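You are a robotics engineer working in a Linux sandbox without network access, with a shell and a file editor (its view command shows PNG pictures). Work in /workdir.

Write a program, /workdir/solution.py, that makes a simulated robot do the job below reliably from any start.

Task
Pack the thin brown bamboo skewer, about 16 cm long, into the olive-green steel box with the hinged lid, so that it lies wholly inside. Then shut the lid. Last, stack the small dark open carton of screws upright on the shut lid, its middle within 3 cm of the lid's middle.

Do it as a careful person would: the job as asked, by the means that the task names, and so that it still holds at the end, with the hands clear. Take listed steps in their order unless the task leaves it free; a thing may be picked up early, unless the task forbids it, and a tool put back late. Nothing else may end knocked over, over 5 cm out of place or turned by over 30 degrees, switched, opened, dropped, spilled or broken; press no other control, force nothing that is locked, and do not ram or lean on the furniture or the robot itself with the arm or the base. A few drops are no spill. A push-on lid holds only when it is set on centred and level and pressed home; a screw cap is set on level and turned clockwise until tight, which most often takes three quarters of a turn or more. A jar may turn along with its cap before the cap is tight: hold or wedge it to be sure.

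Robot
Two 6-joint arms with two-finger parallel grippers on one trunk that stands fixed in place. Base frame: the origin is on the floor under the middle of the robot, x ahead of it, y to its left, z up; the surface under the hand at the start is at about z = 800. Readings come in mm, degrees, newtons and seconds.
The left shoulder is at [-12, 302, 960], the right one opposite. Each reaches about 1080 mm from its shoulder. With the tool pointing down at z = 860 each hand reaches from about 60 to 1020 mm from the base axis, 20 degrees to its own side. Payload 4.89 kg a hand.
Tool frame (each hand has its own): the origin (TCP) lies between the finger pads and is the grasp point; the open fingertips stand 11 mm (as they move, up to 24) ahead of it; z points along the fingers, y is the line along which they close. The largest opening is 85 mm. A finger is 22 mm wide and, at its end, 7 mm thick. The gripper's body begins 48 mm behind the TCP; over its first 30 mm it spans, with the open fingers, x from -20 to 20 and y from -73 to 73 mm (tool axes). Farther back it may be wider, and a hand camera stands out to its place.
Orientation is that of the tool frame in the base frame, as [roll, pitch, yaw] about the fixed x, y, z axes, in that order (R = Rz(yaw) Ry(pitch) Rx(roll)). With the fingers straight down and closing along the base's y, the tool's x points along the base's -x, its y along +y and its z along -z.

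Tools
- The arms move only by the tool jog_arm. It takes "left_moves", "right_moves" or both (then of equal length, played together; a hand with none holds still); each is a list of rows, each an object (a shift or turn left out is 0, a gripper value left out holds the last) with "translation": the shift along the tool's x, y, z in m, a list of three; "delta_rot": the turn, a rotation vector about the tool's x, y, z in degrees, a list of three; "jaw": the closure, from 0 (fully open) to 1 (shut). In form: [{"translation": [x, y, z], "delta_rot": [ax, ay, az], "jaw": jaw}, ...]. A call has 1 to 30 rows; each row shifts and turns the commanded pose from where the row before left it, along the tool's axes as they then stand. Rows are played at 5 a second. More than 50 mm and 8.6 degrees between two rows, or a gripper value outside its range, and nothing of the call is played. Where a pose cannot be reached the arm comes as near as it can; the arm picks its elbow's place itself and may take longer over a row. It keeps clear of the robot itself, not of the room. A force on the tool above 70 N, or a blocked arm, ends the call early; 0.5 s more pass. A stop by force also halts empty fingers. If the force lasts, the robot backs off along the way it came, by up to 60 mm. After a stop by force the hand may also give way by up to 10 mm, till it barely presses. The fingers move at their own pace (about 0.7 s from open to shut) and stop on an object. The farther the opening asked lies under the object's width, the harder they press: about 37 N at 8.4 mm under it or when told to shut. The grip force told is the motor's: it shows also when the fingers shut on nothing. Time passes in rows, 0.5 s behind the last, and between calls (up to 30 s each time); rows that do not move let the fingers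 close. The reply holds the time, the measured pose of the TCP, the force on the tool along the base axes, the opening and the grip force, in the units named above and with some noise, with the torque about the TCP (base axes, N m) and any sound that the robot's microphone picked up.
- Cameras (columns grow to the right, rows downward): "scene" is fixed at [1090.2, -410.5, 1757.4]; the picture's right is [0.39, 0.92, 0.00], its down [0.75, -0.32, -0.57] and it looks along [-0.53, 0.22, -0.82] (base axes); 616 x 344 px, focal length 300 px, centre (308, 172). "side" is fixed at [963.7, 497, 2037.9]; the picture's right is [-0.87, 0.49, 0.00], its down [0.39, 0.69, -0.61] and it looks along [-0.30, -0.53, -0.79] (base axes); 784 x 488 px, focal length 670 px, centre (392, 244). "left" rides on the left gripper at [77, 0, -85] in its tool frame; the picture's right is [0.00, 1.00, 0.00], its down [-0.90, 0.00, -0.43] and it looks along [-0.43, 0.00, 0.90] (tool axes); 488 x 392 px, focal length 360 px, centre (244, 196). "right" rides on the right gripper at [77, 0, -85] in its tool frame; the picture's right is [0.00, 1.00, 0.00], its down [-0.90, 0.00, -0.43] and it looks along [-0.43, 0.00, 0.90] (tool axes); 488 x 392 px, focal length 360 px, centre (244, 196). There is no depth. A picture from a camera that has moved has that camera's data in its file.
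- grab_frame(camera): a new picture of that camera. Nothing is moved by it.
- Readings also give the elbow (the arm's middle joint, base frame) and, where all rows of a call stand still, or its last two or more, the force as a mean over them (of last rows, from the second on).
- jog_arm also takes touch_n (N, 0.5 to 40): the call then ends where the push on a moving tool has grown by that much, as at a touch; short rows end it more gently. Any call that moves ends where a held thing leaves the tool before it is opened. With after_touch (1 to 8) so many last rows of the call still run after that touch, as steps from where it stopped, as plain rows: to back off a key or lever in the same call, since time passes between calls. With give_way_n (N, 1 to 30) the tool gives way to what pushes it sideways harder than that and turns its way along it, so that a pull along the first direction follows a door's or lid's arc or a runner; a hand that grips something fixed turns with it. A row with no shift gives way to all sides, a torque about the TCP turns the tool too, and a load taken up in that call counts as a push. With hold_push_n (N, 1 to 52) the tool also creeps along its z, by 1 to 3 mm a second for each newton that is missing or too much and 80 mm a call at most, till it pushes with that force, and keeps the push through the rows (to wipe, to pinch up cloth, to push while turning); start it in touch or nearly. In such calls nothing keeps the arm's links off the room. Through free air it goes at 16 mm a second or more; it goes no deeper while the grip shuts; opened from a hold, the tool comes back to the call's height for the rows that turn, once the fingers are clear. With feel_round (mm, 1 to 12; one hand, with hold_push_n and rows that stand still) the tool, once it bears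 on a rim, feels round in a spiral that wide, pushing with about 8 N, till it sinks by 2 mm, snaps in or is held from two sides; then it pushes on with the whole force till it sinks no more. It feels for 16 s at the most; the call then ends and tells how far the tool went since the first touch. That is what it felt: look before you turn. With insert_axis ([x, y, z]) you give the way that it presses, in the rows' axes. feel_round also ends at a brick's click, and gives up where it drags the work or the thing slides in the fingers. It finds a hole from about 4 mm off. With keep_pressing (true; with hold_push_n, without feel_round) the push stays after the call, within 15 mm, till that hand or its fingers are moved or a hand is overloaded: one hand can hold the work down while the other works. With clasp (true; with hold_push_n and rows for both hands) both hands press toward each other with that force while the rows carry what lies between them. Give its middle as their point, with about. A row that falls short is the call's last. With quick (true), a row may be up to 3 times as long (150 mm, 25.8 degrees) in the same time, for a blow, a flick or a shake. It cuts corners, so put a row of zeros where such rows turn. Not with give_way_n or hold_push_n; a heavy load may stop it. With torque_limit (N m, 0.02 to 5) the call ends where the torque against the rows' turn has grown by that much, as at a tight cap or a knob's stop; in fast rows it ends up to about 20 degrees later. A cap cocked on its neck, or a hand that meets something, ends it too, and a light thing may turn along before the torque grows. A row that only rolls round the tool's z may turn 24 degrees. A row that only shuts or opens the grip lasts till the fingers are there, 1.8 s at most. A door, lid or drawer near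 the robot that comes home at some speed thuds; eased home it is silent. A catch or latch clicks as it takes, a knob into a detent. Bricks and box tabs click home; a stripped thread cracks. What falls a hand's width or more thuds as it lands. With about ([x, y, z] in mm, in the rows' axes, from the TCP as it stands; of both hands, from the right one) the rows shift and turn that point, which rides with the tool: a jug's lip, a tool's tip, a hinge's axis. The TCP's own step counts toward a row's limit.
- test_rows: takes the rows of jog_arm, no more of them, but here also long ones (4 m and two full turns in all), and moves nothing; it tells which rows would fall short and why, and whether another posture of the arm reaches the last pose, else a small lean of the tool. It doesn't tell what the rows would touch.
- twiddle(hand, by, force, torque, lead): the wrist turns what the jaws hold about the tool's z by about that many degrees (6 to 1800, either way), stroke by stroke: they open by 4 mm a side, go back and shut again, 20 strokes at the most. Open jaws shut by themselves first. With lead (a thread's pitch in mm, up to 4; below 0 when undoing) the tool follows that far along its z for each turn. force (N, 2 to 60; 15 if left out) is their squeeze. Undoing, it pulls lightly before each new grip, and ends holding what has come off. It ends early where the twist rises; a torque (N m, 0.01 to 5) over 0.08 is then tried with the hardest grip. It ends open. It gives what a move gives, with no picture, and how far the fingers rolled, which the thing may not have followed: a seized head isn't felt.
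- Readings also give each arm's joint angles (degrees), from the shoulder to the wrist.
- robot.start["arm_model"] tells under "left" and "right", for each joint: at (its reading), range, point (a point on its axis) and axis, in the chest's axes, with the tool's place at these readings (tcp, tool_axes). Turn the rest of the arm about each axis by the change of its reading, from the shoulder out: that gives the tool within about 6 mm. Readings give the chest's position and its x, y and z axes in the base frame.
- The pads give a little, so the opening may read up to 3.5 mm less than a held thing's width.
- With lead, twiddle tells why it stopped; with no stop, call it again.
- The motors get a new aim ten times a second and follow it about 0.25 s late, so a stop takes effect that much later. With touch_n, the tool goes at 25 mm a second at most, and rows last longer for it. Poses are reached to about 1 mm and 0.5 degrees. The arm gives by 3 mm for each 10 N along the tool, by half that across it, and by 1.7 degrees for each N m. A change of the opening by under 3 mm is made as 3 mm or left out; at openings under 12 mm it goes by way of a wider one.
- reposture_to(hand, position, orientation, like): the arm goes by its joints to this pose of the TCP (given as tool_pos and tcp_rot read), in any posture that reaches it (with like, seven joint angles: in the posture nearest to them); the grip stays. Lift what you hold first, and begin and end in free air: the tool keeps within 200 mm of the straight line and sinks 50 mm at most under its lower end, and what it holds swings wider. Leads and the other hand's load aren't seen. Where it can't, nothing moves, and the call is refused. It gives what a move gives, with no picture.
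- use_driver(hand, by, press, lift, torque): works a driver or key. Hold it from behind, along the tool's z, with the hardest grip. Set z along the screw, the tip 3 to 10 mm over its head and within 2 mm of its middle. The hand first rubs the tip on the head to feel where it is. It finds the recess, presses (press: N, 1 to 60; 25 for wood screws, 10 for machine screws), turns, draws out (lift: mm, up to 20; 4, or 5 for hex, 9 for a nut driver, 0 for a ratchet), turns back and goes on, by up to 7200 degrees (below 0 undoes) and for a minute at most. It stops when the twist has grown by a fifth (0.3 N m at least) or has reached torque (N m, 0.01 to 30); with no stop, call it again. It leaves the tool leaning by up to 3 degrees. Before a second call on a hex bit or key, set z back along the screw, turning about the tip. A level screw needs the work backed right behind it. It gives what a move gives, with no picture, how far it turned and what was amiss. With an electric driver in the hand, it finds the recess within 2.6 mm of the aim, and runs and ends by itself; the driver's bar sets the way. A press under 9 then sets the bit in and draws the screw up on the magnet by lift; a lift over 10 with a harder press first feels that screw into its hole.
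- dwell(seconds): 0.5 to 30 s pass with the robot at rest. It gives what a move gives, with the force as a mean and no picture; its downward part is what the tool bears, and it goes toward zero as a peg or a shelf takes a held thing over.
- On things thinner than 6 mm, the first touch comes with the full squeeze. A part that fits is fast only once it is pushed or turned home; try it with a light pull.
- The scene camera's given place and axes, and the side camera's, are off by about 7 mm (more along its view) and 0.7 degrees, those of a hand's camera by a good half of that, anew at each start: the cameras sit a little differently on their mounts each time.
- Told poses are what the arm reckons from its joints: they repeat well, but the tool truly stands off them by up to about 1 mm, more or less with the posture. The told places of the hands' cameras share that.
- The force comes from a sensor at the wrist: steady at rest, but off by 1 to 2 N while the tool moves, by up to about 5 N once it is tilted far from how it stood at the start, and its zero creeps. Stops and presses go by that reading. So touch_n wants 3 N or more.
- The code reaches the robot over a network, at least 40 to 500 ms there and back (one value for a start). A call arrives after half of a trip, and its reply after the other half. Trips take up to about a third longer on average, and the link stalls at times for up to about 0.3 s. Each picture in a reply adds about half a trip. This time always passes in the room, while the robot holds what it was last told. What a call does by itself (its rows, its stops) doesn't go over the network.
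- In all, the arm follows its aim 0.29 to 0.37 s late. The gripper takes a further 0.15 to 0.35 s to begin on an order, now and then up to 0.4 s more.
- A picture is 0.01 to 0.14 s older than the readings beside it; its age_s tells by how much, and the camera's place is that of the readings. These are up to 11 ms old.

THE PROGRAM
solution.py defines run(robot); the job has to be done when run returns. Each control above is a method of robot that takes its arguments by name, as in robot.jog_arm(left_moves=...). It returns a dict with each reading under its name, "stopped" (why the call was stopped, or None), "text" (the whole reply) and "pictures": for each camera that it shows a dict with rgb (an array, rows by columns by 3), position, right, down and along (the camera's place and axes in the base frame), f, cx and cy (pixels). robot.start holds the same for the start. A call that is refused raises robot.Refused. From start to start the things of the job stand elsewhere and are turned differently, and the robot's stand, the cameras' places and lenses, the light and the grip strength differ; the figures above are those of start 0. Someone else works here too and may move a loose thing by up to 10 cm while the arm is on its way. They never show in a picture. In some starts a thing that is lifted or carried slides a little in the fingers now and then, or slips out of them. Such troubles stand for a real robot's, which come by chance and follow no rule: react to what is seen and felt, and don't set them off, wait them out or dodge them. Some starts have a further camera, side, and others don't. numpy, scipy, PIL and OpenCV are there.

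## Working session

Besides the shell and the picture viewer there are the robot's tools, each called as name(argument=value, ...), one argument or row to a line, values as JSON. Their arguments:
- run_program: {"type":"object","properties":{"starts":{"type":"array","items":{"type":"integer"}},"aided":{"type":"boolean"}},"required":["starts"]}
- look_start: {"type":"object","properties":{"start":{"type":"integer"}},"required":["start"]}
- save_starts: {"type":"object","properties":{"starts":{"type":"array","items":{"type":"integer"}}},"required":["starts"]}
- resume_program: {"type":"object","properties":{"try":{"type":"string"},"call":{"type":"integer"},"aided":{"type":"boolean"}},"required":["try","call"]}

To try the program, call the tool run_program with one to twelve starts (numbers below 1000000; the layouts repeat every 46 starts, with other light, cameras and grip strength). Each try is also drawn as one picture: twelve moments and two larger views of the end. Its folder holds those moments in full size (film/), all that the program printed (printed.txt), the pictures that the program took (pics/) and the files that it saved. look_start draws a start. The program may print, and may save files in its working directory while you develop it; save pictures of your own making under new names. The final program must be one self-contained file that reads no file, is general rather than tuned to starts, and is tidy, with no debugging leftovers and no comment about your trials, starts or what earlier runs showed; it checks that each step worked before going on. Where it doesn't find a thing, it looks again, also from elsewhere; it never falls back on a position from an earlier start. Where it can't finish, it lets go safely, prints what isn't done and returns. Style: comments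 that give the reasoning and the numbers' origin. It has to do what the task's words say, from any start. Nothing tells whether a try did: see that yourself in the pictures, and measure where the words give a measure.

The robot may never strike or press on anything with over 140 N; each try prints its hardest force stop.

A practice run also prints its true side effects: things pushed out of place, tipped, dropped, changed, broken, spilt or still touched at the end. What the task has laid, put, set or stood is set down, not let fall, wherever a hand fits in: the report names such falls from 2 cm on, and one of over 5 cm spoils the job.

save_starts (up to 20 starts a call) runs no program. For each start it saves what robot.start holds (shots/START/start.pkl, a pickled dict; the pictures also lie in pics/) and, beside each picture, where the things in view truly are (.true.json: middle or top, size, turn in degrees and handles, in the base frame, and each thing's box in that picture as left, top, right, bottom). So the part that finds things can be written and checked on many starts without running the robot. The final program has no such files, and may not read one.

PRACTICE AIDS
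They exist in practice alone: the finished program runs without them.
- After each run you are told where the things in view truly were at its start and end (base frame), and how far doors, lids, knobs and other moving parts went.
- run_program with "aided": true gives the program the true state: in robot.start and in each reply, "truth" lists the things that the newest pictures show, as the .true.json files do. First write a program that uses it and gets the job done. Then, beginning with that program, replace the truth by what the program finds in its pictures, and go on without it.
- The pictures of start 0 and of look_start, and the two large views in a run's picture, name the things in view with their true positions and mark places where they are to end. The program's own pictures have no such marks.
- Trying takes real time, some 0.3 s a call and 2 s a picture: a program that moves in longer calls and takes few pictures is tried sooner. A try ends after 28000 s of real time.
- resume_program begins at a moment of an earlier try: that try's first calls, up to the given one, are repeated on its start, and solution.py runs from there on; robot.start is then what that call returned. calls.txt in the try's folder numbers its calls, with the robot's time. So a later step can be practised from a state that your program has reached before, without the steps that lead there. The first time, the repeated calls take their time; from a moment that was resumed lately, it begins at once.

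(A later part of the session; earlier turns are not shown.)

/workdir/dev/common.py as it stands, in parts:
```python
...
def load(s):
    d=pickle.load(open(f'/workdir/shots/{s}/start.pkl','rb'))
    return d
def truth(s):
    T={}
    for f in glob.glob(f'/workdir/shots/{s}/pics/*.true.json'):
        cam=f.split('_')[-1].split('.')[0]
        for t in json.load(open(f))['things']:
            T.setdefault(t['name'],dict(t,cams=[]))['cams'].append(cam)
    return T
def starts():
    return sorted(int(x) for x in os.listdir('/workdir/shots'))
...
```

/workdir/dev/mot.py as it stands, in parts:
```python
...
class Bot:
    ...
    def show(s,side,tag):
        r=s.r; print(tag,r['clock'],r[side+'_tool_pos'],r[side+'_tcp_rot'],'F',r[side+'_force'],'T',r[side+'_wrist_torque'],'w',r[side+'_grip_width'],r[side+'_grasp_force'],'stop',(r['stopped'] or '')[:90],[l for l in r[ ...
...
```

View /workdir/out/z.png

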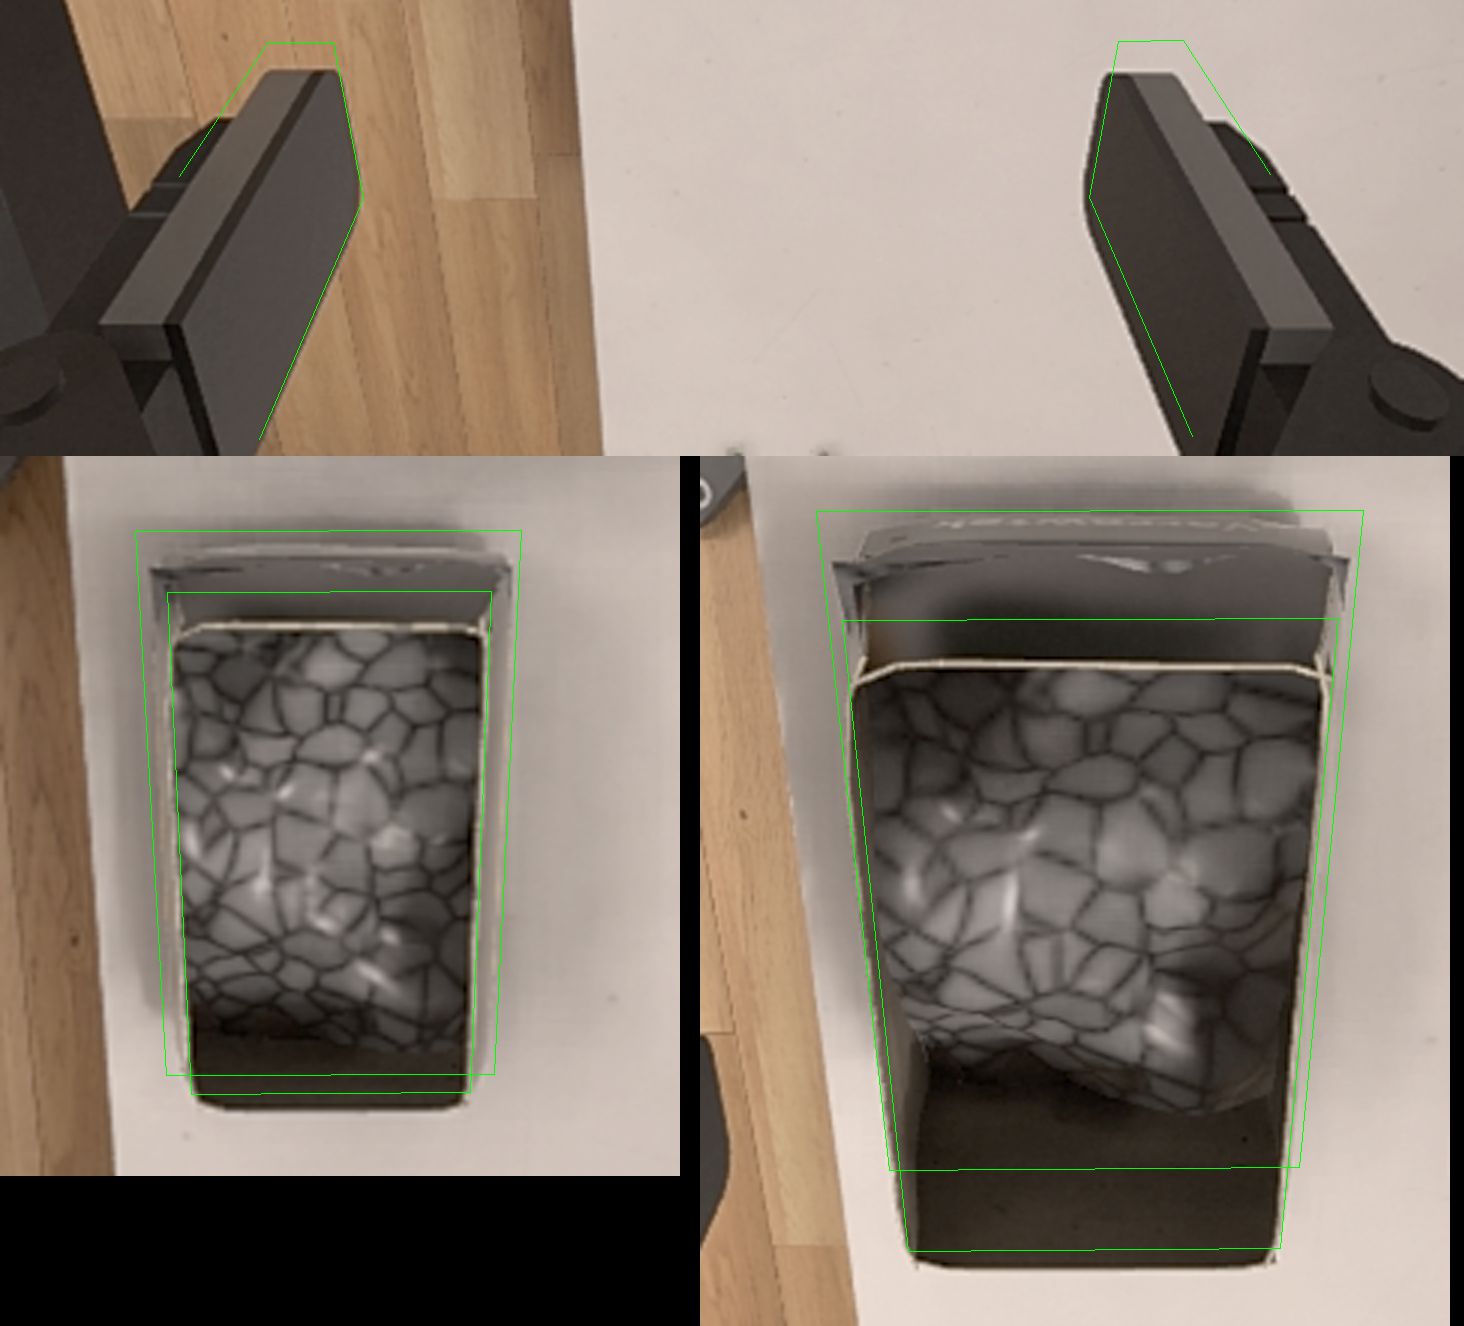

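```bash
mkdir -p /workdir/dev/parts; cd /workdir/dev/parts; cat > 00_head.py <<'EOF'
"""Pack the bamboo skewer into the olive steel box, shut the lid, stack the carton of screws on it.

Units are mm, degrees and newtons, in the robot's base frame unless said otherwise.
The file goes from geometry over seeing, arm model and planning to the job itself.
"""
import itertools
from typing import NamedTuple

import cv2
import numpy as np
from scipy.spatial.transform import Rotation

# ----------------------------------------------------------------------------- shapes
X, Y, Z = np.eye(3)
TABLE_Z = 800.0            # given to within a little; every set-down ends by touch
REACH = ((250, 1100), (-750, 750))   # x and y range of the bench that the arms can serve

SKEWER_LENGTH, SKEWER_RADIUS = 154.0, 2.0

# Box frame: origin on the table under its middle, x along it, y toward the hinge.
BOX_HALF = np.array([100.0, 60.0, 42.5])
BOX_WALL, BOX_FLOOR = 3.0, 4.0
HINGE = np.array([0.0, 63.0, 86.0])
# Lid frame: origin on the hinge, the box's axes when shut. Open, it rests 105 degrees up.
LID_OPEN = 105.0
LID_MIDDLE, LID_HALF = np.array([0.0, -65.0, 2.5]), np.array([102.0, 62.0, 2.5])
LID_TOP = 91.0             # height of the shut lid's face over the table
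BAR = np.array([0.0, -103.0, 32.5])   # middle of the handle's bar
BAR_HALF_LENGTH, BAR_RADIUS = 48.0, 4.0

# The carton is widest half way up; above that it tapers to a pale cut rim.
CARTON_HALF = np.array([56.0, 36.0, 26.0])
RIM_HALF, RIM_HEIGHT = np.array([46.5, 27.5, 0.0]), 52.0

FULL_OPENING = 85.0
PAD_HALF_WIDTH, PAD_THICKNESS = 11.0, 7.0


def tip_length(opening):
    """How far the fingertips stand ahead of the TCP: they swing on 57 mm links, 11 to 24.6 mm."""
    return np.sqrt(57.15 ** 2 - (opening / 2 - 5.2) ** 2) - 32.3


# ----------------------------------------------------------------------------- geometry
def unit(v):
    return np.asarray(v, float) / np.linalg.norm(v)


def rot(axis, degrees):
    x, y, z = axis
    k = np.array([[0, -z, y], [z, 0, -x], [-y, x, 0]])
    a = np.radians(degrees)
    return np.eye(3) + np.sin(a) * k + (1 - np.cos(a)) * k @ k


def turn_between(a, b):
    """Rotation vector in degrees, about a's own axes, that turns a into b."""
    return Rotation.from_matrix(a.T @ b).as_rotvec(degrees=True)


def pointing_down(heading):
    """Tool axes with the fingers straight down and the tool's x (camera side) along heading."""
    x = unit([heading[0], heading[1], 0.0])
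    return np.column_stack([x, np.cross(x, Z), -Z])


class Pose(NamedTuple):
    p: np.ndarray
    R: np.ndarray

    @classmethod
    def upright(cls, x, y, z, yaw):
        return cls(np.array([x, y, z], float), rot(Z, yaw))

    @property
    def yaw(self):
        return np.degrees(np.arctan2(self.R[1, 0], self.R[0, 0]))

    def at(self, local):
        return np.asarray(local, float) @ self.R.T + self.p

    def local(self, points):
        return (np.asarray(points, float) - self.p) @ self.R

    def shifted(self, by):
        return Pose(self.p + by, self.R)

    def toward(self, other, t):
        turn = Rotation.from_rotvec(turn_between(self.R, other.R) * t, degrees=True)
        return Pose(self.p + (other.p - self.p) * t, self.R @ turn.as_matrix())


def lattice(*axes):
    return np.array(list(itertools.product(*axes)), float)


def corners(middle, half):
    return middle + lattice((-1, 1), (-1, 1), (-1, 1)) * half


def lid_frame(box, angle):
    return Pose(box.at(HINGE), box.R @ rot(X, -angle))


def spun(points, yaws):
    """The points turned about z by each of the yaws: an array yaws x points x 3."""
    return np.stack([points @ rot(Z, yaw).T for yaw in yaws])


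EOF
cat > 10_see.py <<'EOF'
# ----------------------------------------------------------------------------- seeing
def ramp(value, zero, one):
    return np.clip((value - zero) / (one - zero), 0, 1)


def bench_white(rgb):
    """Colour of the white bench in this picture: the brighter half of its nearly grey pixels."""
    px = rgb[::4, ::4].reshape(-1, 3) + 1.0
    grey = px[(px.max(1) < 1.45 * px.min(1)) & (px.mean(1) > 60)]
    if len(grey) < 100:
        return np.full(3, 190.0)
    return np.median(grey[grey.mean(1) >= np.median(grey.mean(1))], axis=0)


class View:
    """One picture with its camera, and maps of the colours that matter."""

    def __init__(self, picture, shift=np.zeros(3), blockers=()):
        """shift corrects the camera's place; blockers are convex solids in front of the lens."""
        self.camera = Pose(np.asarray(picture["position"], float) + shift,
                           np.column_stack([picture[k] for k in ("right", "down", "along")]))
        self.f, self.centre = picture["f"], np.array([picture["cx"], picture["cy"]]) - 0.5
        rgb = cv2.GaussianBlur(np.asarray(picture["rgb"], np.float32), (0, 0), 0.7)
        # Dividing by the bench's white takes out exposure and colour cast.
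        rgb = ((rgb + 4) / (bench_white(rgb) + 4)).astype(np.float32)
        self.light = np.ascontiguousarray(rgb[..., 1])
        red, blue = np.log(rgb[..., 0] / self.light), np.log(rgb[..., 2] / self.light)
        # In log ratios to green, (red, blue) is about (-0.04, -0.25) for the olive paint,
        # (0.25, -0.4) for bamboo and the wooden floor, and (0, 0) for all grey things.
        self.olive = (ramp(blue, -0.04, -0.14) * ramp(red, 0.12, 0.05) * ramp(red, -0.22, -0.14)
                      * ramp(self.light, 0.9, 0.75))
        self.brown = np.clip(np.minimum(red, -0.8 * blue), 0, 0.3)
        self.dark = ramp(self.light, 0.8, 0.5)
        self.grey = ramp(np.hypot(red, blue), 0.2, 0.1)
        self.free = np.ones(self.light.shape, np.float32)
        for solid in blockers:
            cv2.fillConvexPoly(self.free, cv2.convexHull(np.int32(self.project(solid))), 0)

    def project(self, points):
        c = self.camera.local(points)
        return self.centre + self.f * c[..., :2] / np.maximum(c[..., 2:], 1.0)

    def pixels(self, image, uv):
        """Bilinear values of image at the pixel places uv; 0 outside the picture."""
        flat = np.clip(uv, -10, 10000).reshape(-1, 2).astype(np.float32)
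        rows = np.resize(flat, (len(flat) // 1000 + 1, 1000, 2))    # remap wants a 2-d block
        values = cv2.remap(np.float32(image), rows, None, cv2.INTER_LINEAR)
        return values.ravel()[:len(flat)].reshape(uv.shape[:-1])

    def sample(self, image, points):
        return self.pixels(image, self.project(points))

    def sees(self, points):
        return self.sample(self.free, points) > 0.99


def outline(view, solids):
    """Points on the visible silhouette of the convex solids, and its outward picture normals."""
    flat = [view.project(s).astype(np.float32) for s in solids]
    hulls = [cv2.convexHull(uv, returnPoints=False).ravel() for uv in flat]
    points, normals = [np.zeros((0, 3))], [np.zeros((0, 2))]
    for k, (solid, uv, hull) in enumerate(zip(solids, flat, hulls)):
        others = [flat[m][hulls[m]] for m in range(len(solids)) if m != k]
        for i, j in zip(hull, np.roll(hull, -1)):
            count = min(int(np.linalg.norm(uv[j] - uv[i]) / 5), 60)      # a point in 5 pixels
            if count < 2:
                continue
            normal = unit([uv[j, 1] - uv[i, 1], uv[i, 0] - uv[j, 0]])
            normal *= np.sign(normal @ (uv[i] - uv.mean(0)))
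            edge = np.linspace(solid[i], solid[j], count + 2)[1:-1]
            beyond = view.project(edge) + 3 * normal
            keep = view.pixels(view.free, beyond) * view.pixels(view.free, beyond - 6 * normal) > 0.99
            for other in others:
                keep &= [cv2.pointPolygonTest(other, tuple(b), False) < 0 for b in beyond]
            points.append(edge[keep])
            normals.append(np.tile(normal, (keep.sum(), 1)))
    return np.vstack(points), np.vstack(normals)


def contrast(view, image, points, normals, gap):
    """How much higher image is just inside the outline than just outside it, point by point."""
    uv = view.project(points)
    seen = view.pixels(view.free, uv + gap * normals) * view.pixels(view.free, uv - gap * normals)
    return seen * (view.pixels(image, uv - gap * normals) - view.pixels(image, uv + gap * normals))


def fit_outline(view, image, shape, pose, span):
    """Slide and turn an upright thing by up to about span till its outline lies on image's edges.

    shape(pose) gives its convex solids. Returns the pose, and the contrast and place in the
    thing's frame of each point of the outline.
    """
    step = span / 4
    per_mm = view.f / max(view.camera.local(pose.p)[2], 50.0)
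    for reach in (4, 2, 2, 2, 2, 2):
        points, normals = outline(view, shape(pose))
        if len(points) < 12:
            return pose, np.zeros(0), np.zeros((0, 3))
        gap = np.clip(0.8 * step * per_mm, 1.2, 8)       # wide enough to bridge a step of the search
        ticks = np.arange(-reach, reach + 1) * step
        yaws = np.degrees(ticks / np.linalg.norm((points - pose.p)[:, :2], axis=1).max())
        shifts = lattice(ticks, ticks, [0])
        moved = spun(points - pose.p, yaws)[:, None] + (pose.p + shifts)[None, :, None]
        score = np.clip(contrast(view, image, moved, normals, gap), -0.1, 0.5).mean(-1)
        i, j = np.unravel_index(score.argmax(), score.shape)
        pose = Pose(pose.p + shifts[j], rot(Z, yaws[i]) @ pose.R)
        step /= 2
    points, normals = outline(view, shape(pose))
    return pose, contrast(view, image, points, normals, 2.0), pose.local(points)


def finger_solids(tool, opening, margin=0.0):
    """The two finger pads; with a margin, all that the fingers may hide from the hand's camera."""
    solids = []
    for sign in (-1, 1):
        inner, tip = opening / 2 - margin, tip_length(opening) + margin
        ends = (-PAD_HALF_WIDTH - margin, PAD_HALF_WIDTH + margin)
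        points = lattice(ends, (inner, inner + PAD_THICKNESS + 3 * margin), (tip - 25, tip))
        if margin:
            points = np.vstack([points, lattice((-20, 20), (inner - 12, 75), (-45,))])
        solids.append(tool.at(points * [1, sign, 1]))
    return solids


def camera_shift(picture, tool, opening):
    """Error of the hand camera's told place, in tool axes, from where the finger pads show.

    The mount is off by some 4 mm, as much as the play of the grasps. Returns the shift and the
    share of the pads' outline that was found.
    """
    view = View(picture)
    points, normals = outline(view, finger_solids(tool, opening))
    # Only the tips and the pads' far inner edges stand out against the background.
    local = tool.local(points)
    keep = (local[:, 2] > tip_length(opening) - 0.1) | (
        (local[:, 0] < 0) & (np.abs(local[:, 1]) < opening / 2 + 0.1))
    points, normals, shift = points[keep], normals[keep], np.zeros(3)
    for step, reach in ((1.5, 7), (0.7, 2), (0.35, 2), (0.17, 2)):
        ticks = np.arange(-reach, reach + 1) * step
        shifts = shift + lattice(ticks, ticks, ticks)
        found = contrast(view, -view.light, points - (shifts @ tool.R.T)[:, None], normals, 1 + 2 * step)
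        best = np.clip(found, -0.1, 0.25).mean(1).argmax()
        shift = shifts[best]
    return shift, np.mean(found[best] > 0.1)


def agreed(views, image_of, points):
    """Mean of image_of(view) at the points over the views that show them; 0 where none does."""
    seen = sum(v.sees(points).astype(float) for v in views)
    return sum(v.sample(image_of(v) * v.free, points) for v in views) / np.maximum(seen, 1)


def best_places(score_at, seeds, yaws, z, apart):
    """The (score, pose) pairs that score_at(places, yaw) rates best, each apart from the others."""
    if not len(seeds):
        return []
    score = np.array([score_at(seeds, yaw) for yaw in yaws])
    found = []
    for j in np.argsort(-score.max(0)):
        if all(np.linalg.norm(seeds[j, :2] - pose.p[:2]) > apart for _, pose in found):
            i = score[:, j].argmax()
            found.append((score[i, j], Pose.upright(*seeds[j, :2], z, yaws[i])))
    return found


def bench_grid(step, z):
    return lattice(np.arange(*REACH[0], step), np.arange(*REACH[1], step), [z])


def box_solids(box, angle):
    return [box.at(corners(Z * BOX_HALF[2], BOX_HALF)),
            lid_frame(box, angle).at(corners(LID_MIDDLE, LID_HALF))]


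def guess_box(views, angle):
    """Rough poses of the box, best first: where its body and lid would be olive in all views."""
    body = lattice((-92, -46, 0, 46, 92), (-52, 0, 52), (8, 45, 80))
    plate = LID_MIDDLE + lattice((-92, -46, 0, 46, 92), (-52, -20, 20, 50), (0,))
    model = np.vstack([body, lid_frame(Pose(np.zeros(3), np.eye(3)), angle).at(plate)])
    grid = bench_grid(10, TABLE_Z)
    core = agreed(views, lambda v: v.olive, grid[:, None] + lattice((-25, 25), (-25, 25), (30, 60))).mean(1)
    seeds = grid[core > max(0.25, 0.6 * core.max())]

    def score_at(places, yaw):
        return agreed(views, lambda v: v.olive, places[:, None] + model @ rot(Z, yaw).T).mean(1)

    return [pose for score, pose in best_places(score_at, seeds, np.arange(0, 360, 6), TABLE_Z, 150)
            if score > 0.3]


def fit_box(view, box, angle, span):
    """The box's pose in a near view, and the share of its outline that shows as an edge."""
    # Olive parts it from the floor; darkness from the bench where glare washes the colour out.
    image = 0.6 * view.olive + 0.8 * np.clip(1 - view.light, 0, 0.7)
    box, found, _ = fit_outline(view, image, lambda pose: box_solids(pose, angle), box, span)
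    return box, (np.mean(found > 0.25) if len(found) >= 30 else 0.0)


def guess_carton(views, z=TABLE_Z):
    """Rough poses of dark grey things of the carton's size with bare bench round them, best first."""
    inside = lattice((-42, -14, 14, 42), (-22, 0, 22), (10, 40))
    around = np.vstack([lattice((-45, -15, 15, 45), (-50, 50), (0,)), lattice((-70, 70), (-25, 0, 25), (0,))])
    grid = bench_grid(8, z)
    core = agreed(views, lambda v: v.dark * v.grey, grid[:, None] + lattice((-12, 12), (-12, 12), (10, 40)))
    seeds = grid[core.mean(1) > 0.55]

    def score_at(places, yaw):
        turned = rot(Z, yaw).T
        full = agreed(views, lambda v: v.dark * v.grey, places[:, None] + inside @ turned).mean(1)
        # The thing itself hides the bench behind it, so one view that shows it bare is enough.
        bare = np.max([v.sample(1 - v.dark * v.grey, places[:, None] + around @ turned) for v in views], axis=0)
        return full * bare.mean(1) ** 2

    return [pose for score, pose in best_places(score_at, seeds, np.arange(0, 180, 15), z, 70) if score > 0.3]


def fit_carton(view, carton, span):
    """The carton's pose from its pale rim round the dark inside, and the share found of the worst side."""
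    carton, found, local = fit_outline(view, -view.light, lambda pose: [pose.at(corners(Z * RIM_HEIGHT, RIM_HALF))],
                                       carton, span)
    sides = [sign * local[:, k] > RIM_HALF[k] - 0.1 for k in (0, 1) for sign in (-1, 1)]
    return carton, min(np.mean(found[side] > 0.08) if side.sum() >= 4 else 0.0 for side in sides)


class Stick(NamedTuple):
    """A straight brown stretch: its two ends, and for each whether it was seen to end there."""
    ends: np.ndarray
    closed: tuple

    @property
    def length(self):
        return np.linalg.norm(self.ends[1] - self.ends[0])

    @property
    def middle(self):
        return self.ends.mean(0)

    @property
    def direction(self):
        return unit(self.ends[1] - self.ends[0])


def trace_stick(view, start, direction, normal):
    """Follow a thin brown line that passes near start, in the plane with this normal."""
    along, across = np.arange(-200.0, 201.0), np.arange(-6, 6.1, 0.5)
    for _ in range(3):
        sideways = np.cross(normal, direction)
        strip = start + along[:, None, None] * direction + across[:, None] * sideways
        brown = view.sample(view.brown, strip)
        flank = np.maximum(brown[:, :3].mean(1), brown[:, -3:].mean(1))
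        ridge = np.maximum(brown - flank[:, None], 0)
        seen = view.sees(strip[:, 8:17]).all(1)
        height = ridge[:, 6:19].max(1) * seen
        level = np.percentile(height[np.abs(along) < 25], 75)
        if level < 0.04:
            return None
        # Glare may break the line for a few mm; longer gaps end it.
        on = cv2.morphologyEx(np.uint8(height > 0.35 * level)[:, None], cv2.MORPH_CLOSE, np.ones((9, 1))).ravel()
        runs = np.split(np.flatnonzero(on), np.flatnonzero(np.diff(np.flatnonzero(on)) > 1) + 1)
        run = max(runs, key=lambda r: np.sum(np.abs(along[r]) < 40))
        if len(run) < 25:
            return None
        weight = ridge[run] ** 2
        offset = weight @ across / (weight.sum(1) + 1e-9)
        slope, intercept = np.polyfit(along[run], offset, 1, w=height[run] + 1e-6)
        ends = np.array([start + s * direction + (intercept + slope * s) * sideways for s in along[run[[0, -1]]]])
        start, direction = ends.mean(0), unit(ends[1] - ends[0])
    if np.percentile(np.abs(offset - intercept - slope * along[run]), 85) > 1.2:
        return None                                        # bent like a wire
    closed = (bool(seen[max(run[0] - 6, 0)]), bool(seen[min(run[-1] + 6, len(along) - 1)]))
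    return Stick(ends, closed)


def find_sticks(view, z, centre, radius):
    """Thin straight brown lines at height z within radius of centre, the skewer's length first."""
    ticks = np.arange(-radius, radius, 1.5)
    plane = np.stack(np.broadcast_arrays(centre[0] + ticks[:, None], centre[1] + ticks, z), -1)
    brown = view.sample(view.brown * view.free, plane)
    # A top-hat 13 mm wide keeps thin lines and drops wide brown things such as the floor.
    thin = cv2.morphologyEx(brown, cv2.MORPH_TOPHAT, cv2.getStructuringElement(cv2.MORPH_ELLIPSE, (9, 9)))
    count, labels, stats, _ = cv2.connectedComponentsWithStats(np.uint8(thin > 0.05))
    sticks = []
    for k in range(1, count):
        if np.hypot(*stats[k, 2:4]) * 1.5 < 30:
            continue
        points = plane[labels == k]
        direction = np.linalg.svd(points - points.mean(0), full_matrices=False)[2][0]
        stick = trace_stick(view, points.mean(0), direction, Z)
        if stick and 50 < stick.length < SKEWER_LENGTH + 20:
            sticks.append(stick)
    return sorted(sticks, key=lambda s: abs(s.length - SKEWER_LENGTH))


EOF
cd ..; cat > lib.py <<'EOF'
import glob
exec(''.join(open(f).read() for f in sorted(glob.glob('/workdir/dev/parts/*.py'))))
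from common import *
def tool_of(d,side): return Pose(np.array(d[side+'_tool_pos']),Rotation.from_euler('xyz',d[side+'_tcp_rot'],degrees=True).as_matrix())
def wrap(a,m=360): return (a+m/2)%m-m/2
EOF
cat > t1.py <<'EOF'
from lib import *
import time,sys
E=[];C=[];SH=[]
for s in starts():
    d=load(s);T=truth(s); views={}; t=time.time(); msg=''
    for c,p in d['pictures'].items():
        if c in('left','right'):
            tool=tool_of(d,c); sh,q=camera_shift(p,tool,d[c+'_grip_width']); SH.append([*sh,q])
            views[c]=View(p,tool.R@sh,finger_solids(tool,85,4))
        else: views[c]=View(p)
    vs=[v for k,v in views.items() if k!='side']
    b=T['steel battery box']; g=guess_box(vs,105)
    eb=np.r_[g[0].p[:2]-b['centre'][:2],wrap(g[0].yaw-b['yaw'])]
    msg+=f'box {np.round(eb)} n{len(g)}'
    for c in('left','right'):
        if views[c].sees(np.vstack(box_solids(g[0],105))).mean()>.7:
            f,q=fit_box(views[c],g[0],105,24); e=np.r_[f.p[:2]-b['centre'][:2],wrap(f.yaw-b['yaw'])]; E.append([*e,q])
            if np.abs(e).max()>5 or q<.7: msg+=f' FIT {c} {np.round(e,1)} {q:.2f}'
    ct=T['box of wood screws']; g=guess_carton(vs)
    rank=[i for i,p in enumerate(g) if np.linalg.norm(p.p[:2]-ct['centre'][:2])<30]
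    msg+=f' carton rank {rank} of {len(g)}'
    for i,p in enumerate(g):
      for c in('left','right'):
        if views[c].sees(p.at(corners(Z*52,RIM_HALF))).all():
            f,q=fit_carton(views[c],p,20); e=np.r_[f.p[:2]-ct['centre'][:2],wrap(f.yaw-ct['yaw'],180)]
            if i in rank:
                C.append([*e,q])
                if np.abs(e).max()>6 or q<.6: msg+=f' FIT {c} {np.round(e,1)} {q:.2f}'
            elif q>.4: msg+=f' FALSE {np.round(f.p)} {q:.2f}'
    sk=T['long bamboo skewer']['centre']
    for c,v in views.items():
        st=find_sticks(v,802,[700,0],600)
        msg+=' '+c[:2]+':'+','.join(('%d' if np.linalg.norm(k.middle-sk)<50 else 'x%d')%k.length for k in st)
    print(s,msg,'%.1f'%(time.time()-t))
for n,a in(('box',E),('carton',C),('shift',SH)): a=np.array(a);print(n,len(a),'mean',a.mean(0).round(2),'sd',a.std(0).round(2),'min',a.min(0).round(2),'max',a.max(0).round(2))
EOF
python3 t1.py
```

```text
0 box [4. 3. 3.] n1 carton rank [0] of 10 FIT right [-2.2  0.3  0.3] 0.50 sc:x142,x70,x69,x67 ri:x98,x77 le:104 si:144 0.6
1 box [-6.  4. -2.] n2 carton rank [0] of 12 FIT right [-0.8 -2.5  1.1] 0.17 FALSE [878. 188. 800.] 0.50 sc:x104,x78,x71,x70,x68,x56,x54 ri:142,142 le: si:142,x124,x114 0.6
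2 box [ 5.  2. -1.] n2 carton rank [1] of 11 FIT left [-1.   2.5  0.3] 0.00 sc:146,146,x69 ri:141 le: si:x153,140 0.6
3 box [-10.  -2.   0.] n2 carton rank [] of 22 sc:142,141,x118,x117,x76 ri: le:x56 si:136,x60 0.6
4 box [ 3.  4. -3.] n3 carton rank [0] of 13 FIT right [ 0.5 -1.3  0.2] 0.31 sc:134 ri:140,x106,x73 le:x104 si:x117,x76 0.6
5 box [-2. -3. -2.] n1 carton rank [1] of 9 sc:x110,x98 ri:142,142 le: si:143 0.5
6 box [-11. -10.  -2.] n1 carton rank [0] of 17 FALSE [947. 242. 800.] 0.67 sc:x90,x78 ri:144,x50 le: si:141,x139,x61 0.6
7 box [  9. -16.   2.] n1 FIT left [ 7.3 -1.4 -0.1] 0.89 carton rank [0] of 14 FIT right [-1.2  0.7 -0.2] 0.40 sc:140,140 ri:122,x68 le: si:x161,142,x166,x140,x91,x90,x83,x70,x62,x56,x53 0.6
8 box [ 1.  6. -1.] n2 carton rank [0] of 14 FIT right [ 2.6  1.7 -0.2] 0.38 sc:x89,x82,x56 ri:x99 le:87 si:144,x117,x117 0.6
9 box [ 2. -5. -1.] n1 carton rank [0] of 13 FALSE [892. 176. 800.] 0.50 sc:141,141 ri:86,x58 le: si:137,x120,x119,x51 0.5
10 box [ 0. -1.  5.] n2 carton rank [0] of 16 FIT right [-0.7 -0.8  0.5] 0.14 sc:x134 ri:141,x79,x61 le:x119 si:144,x62,x52 0.6
11 box [-7. -7.  0.] n3 carton rank [1] of 11 FIT right [-9.8 -6.3  0.5] 0.00 sc:x146,141,x52 ri: le:141 si:x154,142,x105,x105 0.6
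12 box [-11.   8.  -1.] n1 FIT left [-5.8  1.2 -0.5] 0.96 carton rank [0] of 13 sc:x92,x92,x81,x70,x64 ri:142,x55 le:x96,50 si:140,140,x118,x112,x62 0.6
13 box [ 3. -2.  0.] n1 carton rank [0] of 10 FIT right [ 2.9 -2.6  0. ] 0.00 sc:x145,139,x129,x52 ri:144,x70 le:x129,x128 si:142,x82 0.5
14 box [ 1. -6. -1.] n2 carton rank [0] of 18 FALSE [849. 231. 800.] 0.50 sc:140 ri:142 le: si:142,x56 0.7
15 box [-29.  -4.  -1.] n2 FIT right [ 0.2 -5.3  0.5] 0.82 carton rank [0] of 12 FIT right [ 1.3 -4.1  0.5] 0.08 sc:150,150,x161,x83,x71 ri:x120,x69 le: si:138,x109,x92,x50 0.6
16 box [9. 1. 3.] n2 carton rank [0] of 15 FIT right [-5.4  1.1 -0.2] 0.00 sc:142,x116,x92,x92,x77 ri: le: si:142 0.6
17 box [-7.  5.  1.] n1 carton rank [0] of 17 FIT right [-18.8 -22.3 -89.1] 0.00 sc:138,x95,x68,x54 ri:142 le: si:140 0.5
18 box [-13.  12.   2.] n1 carton rank [0] of 18 sc:145,x76,x70 ri:142,x107,x106,x72 le: si: 0.6
19 box [ -3. -14.   0.] n1 carton rank [0] of 14 sc:x153,x88,x54 ri: le:x66 si:x166,139,x84 0.6
20 box [ 5.  1. -2.] n2 carton rank [0] of 10 FIT right [-8.1 -7.7 -0.4] 0.08 sc:142 ri:x68 le:x119,x119,84 si:138,x106,x72,x55 0.6
21 box [1. 4. 2.] n2 carton rank [0] of 11 FIT right [ 1.  -3.1  0.5] 0.38 FALSE [953. 290. 800.] 0.50 sc:x74 ri:144 le: si:140,x52 0.6
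22 box [ 9. 10. -4.] n2 carton rank [0] of 11 sc:x161,142,x72,x50 ri:140,x98 le: si:145,x171,x62 0.6
23 box [14.  0. -2.] n2 FIT left [-2.5 -5.6  0.6] 0.88 carton rank [0] of 13 FIT right [-2.7  1.4  0.2] 0.57 sc:x86 ri:142,x121,x92 le:x82 si:141,x98,x73 0.5
24 box [ 0.  0. -1.] n2 carton rank [0] of 21 sc:x151,x151,141,x100 ri:x122,x52 le: si:140,x138 0.6
25 box [ 2. -7.  3.] n1 carton rank [0] of 15 sc:x160,x160,140,x91,x51 ri:144,x55 le: si:146,x92 0.6
26 box [0. 5. 4.] n2 carton rank [0] of 8 sc: ri: le: si:146,x130,x116,x103,x73 0.5
27 box [-11. -13.   4.] n2 carton rank [0] of 14 FALSE [720. 518. 800.] 0.50 sc:142,x87,x64 ri: le:x84 si:142,x109,x92,x65,x60 0.6
28 box [ 0. -3. -3.] n2 carton rank [0] of 11 sc:142,x171,x172,x126,x88,x80,x61,x60 ri:146,x124,x54 le: si:140,x100 0.6
29 box [ 6. -2.  3.] n2 carton rank [0] of 19 FIT right [ 0.  -3.4  0.2] 0.50 sc:140,140,x169,x85,x74 ri:142,x102 le:x120 si:136 0.6
30 box [-7.  6. -2.] n2 carton rank [0] of 9 FIT right [2.1 0.3 0.2] 0.31 sc:x148,x162 ri:144,x120,x119,x50 le: si:x155,x155,x145,139,x72 0.6
31 box [0. 2. 1.] n2 carton rank [0] of 17 sc:142 ri:x79 le: si:144,x90,x90,x52 0.7
32 box [ 2. -1. -3.] n2 carton rank [0] of 9 sc:x56 ri:144 le: si:142,x51 0.6
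33 box [ 0.  1. -4.] n2 carton rank [0] of 13 FIT right [-1.1 -1.6  0.2] 0.46 sc: ri:x101 le: si:140,140,x58 0.6
34 box [  8. -13.   6.] n2 carton rank [0] of 12 sc:142 ri:142,x52 le: si:144,x117 0.7
35 box [ 0.  1. -3.] n2 carton rank [0] of 11 FIT right [ 2.8 -1.3  0.2] 0.18 sc:148,x144,x144,x111 ri:140 le:x70,60 si:x151,x137,136 0.6
36 box [5. 4. 1.] n1 carton rank [0] of 17 sc:142,142,x83 ri:97 le: si:142,x116,x66 0.5
37 box [-4. -2. -5.] n1 carton rank [0] of 14 FIT right [-5.6  2.8  0.2] 0.57 sc: ri:x102 le: si: 0.5
38 box [-4. -7. -1.] n1 carton rank [0] of 17 FIT right [ 0.5 -4.2  0.2] 0.42 FALSE [901. 227. 800.] 0.56 sc:145 ri:142,x70 le: si:x82,x80 0.6
39 box [5. 1. 3.] n2 carton rank [0] of 17 FALSE [851. 288. 800.] 0.50 sc:139,x117,x99 ri:x147,141,x88,x70 le: si:143,x166,x83,x53 0.6
40 box [-7. -1.  2.] n2 carton rank [0] of 10 FIT right [ 0.5 -0.2  0.4] 0.23 sc:143,143,143 ri: le: si:143,x51 0.6
41 box [ 0.  2. -0.] n1 carton rank [0] of 16 FIT right [ 1.6 -3.7  0.4] 0.57 FALSE [872. 220. 800.] 0.43 sc:x75 ri:140 le:x106 si:142,x80 0.6
42 box [10.  0.  1.] n1 carton rank [0] of 13 sc:x127 ri: le:x121 si:137,x74 0.6
43 box [-1.  9. -1.] n2 carton rank [0] of 14 FIT right [ 0.5  1.1 -0.3] 0.08 sc:x159,x136,x64,x61 ri: le: si:143,x82,x66,x52 0.5
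44 box [-11.  -8.   1.] n2 carton rank [0] of 12 sc:144 ri: le:x125 si:143,x134,x76,x51 0.5
45 box [-6.  3. -3.] n2 carton rank [0] of 11 sc: ri:142 le: si:144 0.5
46 box [4. 3. 3.] n1 carton rank [0] of 14 FALSE [937. 185. 800.] 0.50 sc:x122,x72,x72,x72,x66,x63,x61,x61,x60,x59 ri: le:x52 si:138,x82,x72 0.5
47 box [-126.  -66.  172.] n2 carton rank [0] of 14 FALSE [898. 181. 800.] 0.57 sc:x108,x52 ri:142,x56 le: si:140,x89,x79,x73,x71 0.6
48 box [-15.   2.   5.] n2 carton rank [0] of 12 sc:146,x115,x56 ri:144 le:x89 si:x156,144,x120,x111,x107 0.6
49 box [ 0. -2.  0.] n1 carton rank [0] of 14 sc:x122,x121 ri: le:x68 si:x156,144 0.5
50 box [3. 4. 3.] n3 carton rank [0] of 15 FIT right [ 0.2 -4.6  0.5] 0.38 sc:144,x121,x71,x62 ri:142,x69 le:x109,x57 si:141,x111,x57,x52 0.8
51 box [-2. -3. -2.] n2 carton rank [0] of 19 sc:x50 ri:x58 le: si:140,x88,x54 0.6
1000 box [-2. -3.  0.] n3 carton rank [1] of 11 sc:140,x96 ri:136,x56 le: si:144,x119,x84 0.6
1001 box [20.  1.  3.] n2 carton rank [0] of 19 FIT right [-15.  -19.9  78.4] 0.27 sc:x151,140 ri:144,x86 le: si:140 0.5
1002 box [-5.  4.  1.] n1 carton rank [0] of 15 FIT right [ 3.5 -3.5  0.7] 0.46 sc:142,142,x141,x116,x112 ri:143 le:118 si:x144,x144,140,x90,x74 0.6
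1003 box [-4.  8.  1.] n2 carton rank [] of 22 FALSE [680. 442. 800.] 0.50 sc:x169,x120,x112 ri:140 le:x95,x95,x89 si:146,x120,x66 0.6
1004 box [-4. -7. -1.] n3 carton rank [0] of 16 FIT right [-0.9 -1.9  0. ] 0.33 FALSE [897. 230. 800.] 0.57 sc:x142 ri:143,x68 le: si:140,x121,x121 0.6
1005 box [-5. -9.  3.] n2 carton rank [0] of 15 sc:141,141,x83,x64 ri:139,x72,x59 le: si:144 0.5
1006 box [13. -1.  2.] n2 carton rank [0] of 15 FIT right [-2.6 -1.9  0.2] 0.21 sc:x158,x158 ri:x76 le: si:142,x112,x111,x104,x67 0.5
1007 box [ 0.  2. -0.] n1 carton rank [0] of 11 FIT right [-0.6 -2.2  0.9] 0.50 sc:142 ri:141 le: si:142,142,x96 0.5
box 48 mean [-0.49  0.02 -0.02  0.93] sd [2.25 1.96 0.53 0.07] min [-5.75 -5.62 -1.29  0.76] max [7.31 4.06 0.94 1.  ]
carton 46 mean [-1.47 -2.27  0.03  0.44] sd [ 4.2   4.68 17.51  0.27] min [-18.78 -22.34 -89.13   0.  ] max [ 3.53  5.06 78.44  0.9 ]
shift 120 mean [ 0.5  -0.11  3.15  0.85] sd [3.53 2.85 4.5  0.1 ] min [ -8.65 -10.68 -11.44   0.46] max [11.9   6.17 12.94  1.  ]
```

```bash
cd /workdir; ls; ls dev dev/parts runs; cat dev/parts/00_head.py
```

```text
dev
out
pics
runs
shots
solution.py
start0
dev:
col.py
common.py
e1.py
e2.py
e3.py
feas.py
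kin.py
lib.py
mot.py
ov.py
parts
t1.py

dev/parts:
00_head.py
10_see.py

runs:
004_start2
005_start2
006_start2
007_start1
007_start12
007_start15
007_start2
007_start3
007_start8
"""Pack the bamboo skewer into the olive steel box, shut the lid, stack the carton of screws on it.

Units are mm, degrees and newtons, in the robot's base frame unless said otherwise.
The file goes from geometry over seeing, arm model and planning to the job itself.
"""
import itertools
from typing import NamedTuple

import cv2
import numpy as np
from scipy.spatial.transform import Rotation

# ----------------------------------------------------------------------------- shapes
X, Y, Z = np.eye(3)
TABLE_Z = 800.0            # given to within a little; every set-down ends by touch
REACH = ((250, 1100), (-750, 750))   # x and y range of the bench that the arms can serve

SKEWER_LENGTH, SKEWER_RADIUS = 154.0, 2.0

# Box frame: origin on the table under its middle, x along it, y toward the hinge.
BOX_HALF = np.array([100.0, 60.0, 42.5])
BOX_WALL, BOX_FLOOR = 3.0, 4.0
HINGE = np.array([0.0, 63.0, 86.0])
# Lid frame: origin on the hinge, the box's axes when shut. Open, it rests 105 degrees up.
LID_OPEN = 105.0
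LID_MIDDLE, LID_HALF = np.array([0.0, -65.0, 2.5]), np.array([102.0, 62.0, 2.5])
LID_TOP = 91.0             # height of the shut lid's face over the table
BAR = np.array([0.0, -103.0, 32.5])   # middle of the handle's bar
BAR_HALF_LENGTH, BAR_RADIUS = 48.0, 4.0

# The carton is widest half way up; above that it tapers to a pale cut rim.
CARTON_HALF = np.array([56.0, 36.0, 26.0])
RIM_HALF, RIM_HEIGHT = np.array([46.5, 27.5, 0.0]), 52.0

FULL_OPENING = 85.0
PAD_HALF_WIDTH, PAD_THICKNESS = 11.0, 7.0


def tip_length(opening):
    """How far the fingertips stand ahead of the TCP: they swing on 57 mm links, 11 to 24.6 mm."""
    return np.sqrt(57.15 ** 2 - (opening / 2 - 5.2) ** 2) - 32.3


# ----------------------------------------------------------------------------- geometry
def unit(v):
    return np.asarray(v, float) / np.linalg.norm(v)


def rot(axis, degrees):
    x, y, z = axis
    k = np.array([[0, -z, y], [z, 0, -x], [-y, x, 0]])
    a = np.radians(degrees)
    return np.eye(3) + np.sin(a) * k + (1 - np.cos(a)) * k @ k


def turn_between(a, b):
    """Rotation vector in degrees, about a's own axes, that turns a into b."""
    return Rotation.from_matrix(a.T @ b).as_rotvec(degrees=True)


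def pointing_down(heading):
    """Tool axes with the fingers straight down and the tool's x (camera side) along heading."""
    x = unit([heading[0], heading[1], 0.0])
    return np.column_stack([x, np.cross(x, Z), -Z])


class Pose(NamedTuple):
    p: np.ndarray
    R: np.ndarray

    @classmethod
    def upright(cls, x, y, z, yaw):
        return cls(np.array([x, y, z], float), rot(Z, yaw))

    @property
    def yaw(self):
        return np.degrees(np.arctan2(self.R[1, 0], self.R[0, 0]))

    def at(self, local):
        return np.asarray(local, float) @ self.R.T + self.p

    def local(self, points):
        return (np.asarray(points, float) - self.p) @ self.R

    def shifted(self, by):
        return Pose(self.p + by, self.R)

    def toward(self, other, t):
        turn = Rotation.from_rotvec(turn_between(self.R, other.R) * t, degrees=True)
        return Pose(self.p + (other.p - self.p) * t, self.R @ turn.as_matrix())


def lattice(*axes):
    return np.array(list(itertools.product(*axes)), float)


def corners(middle, half):
    return middle + lattice((-1, 1), (-1, 1), (-1, 1)) * half


def lid_frame(box, angle):
    return Pose(box.at(HINGE), box.R @ rot(X, -angle))


def spun(points, yaws):
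    """The points turned about z by each of the yaws: an array yaws x points x 3."""
    return np.stack([points @ rot(Z, yaw).T for yaw in yaws])
```

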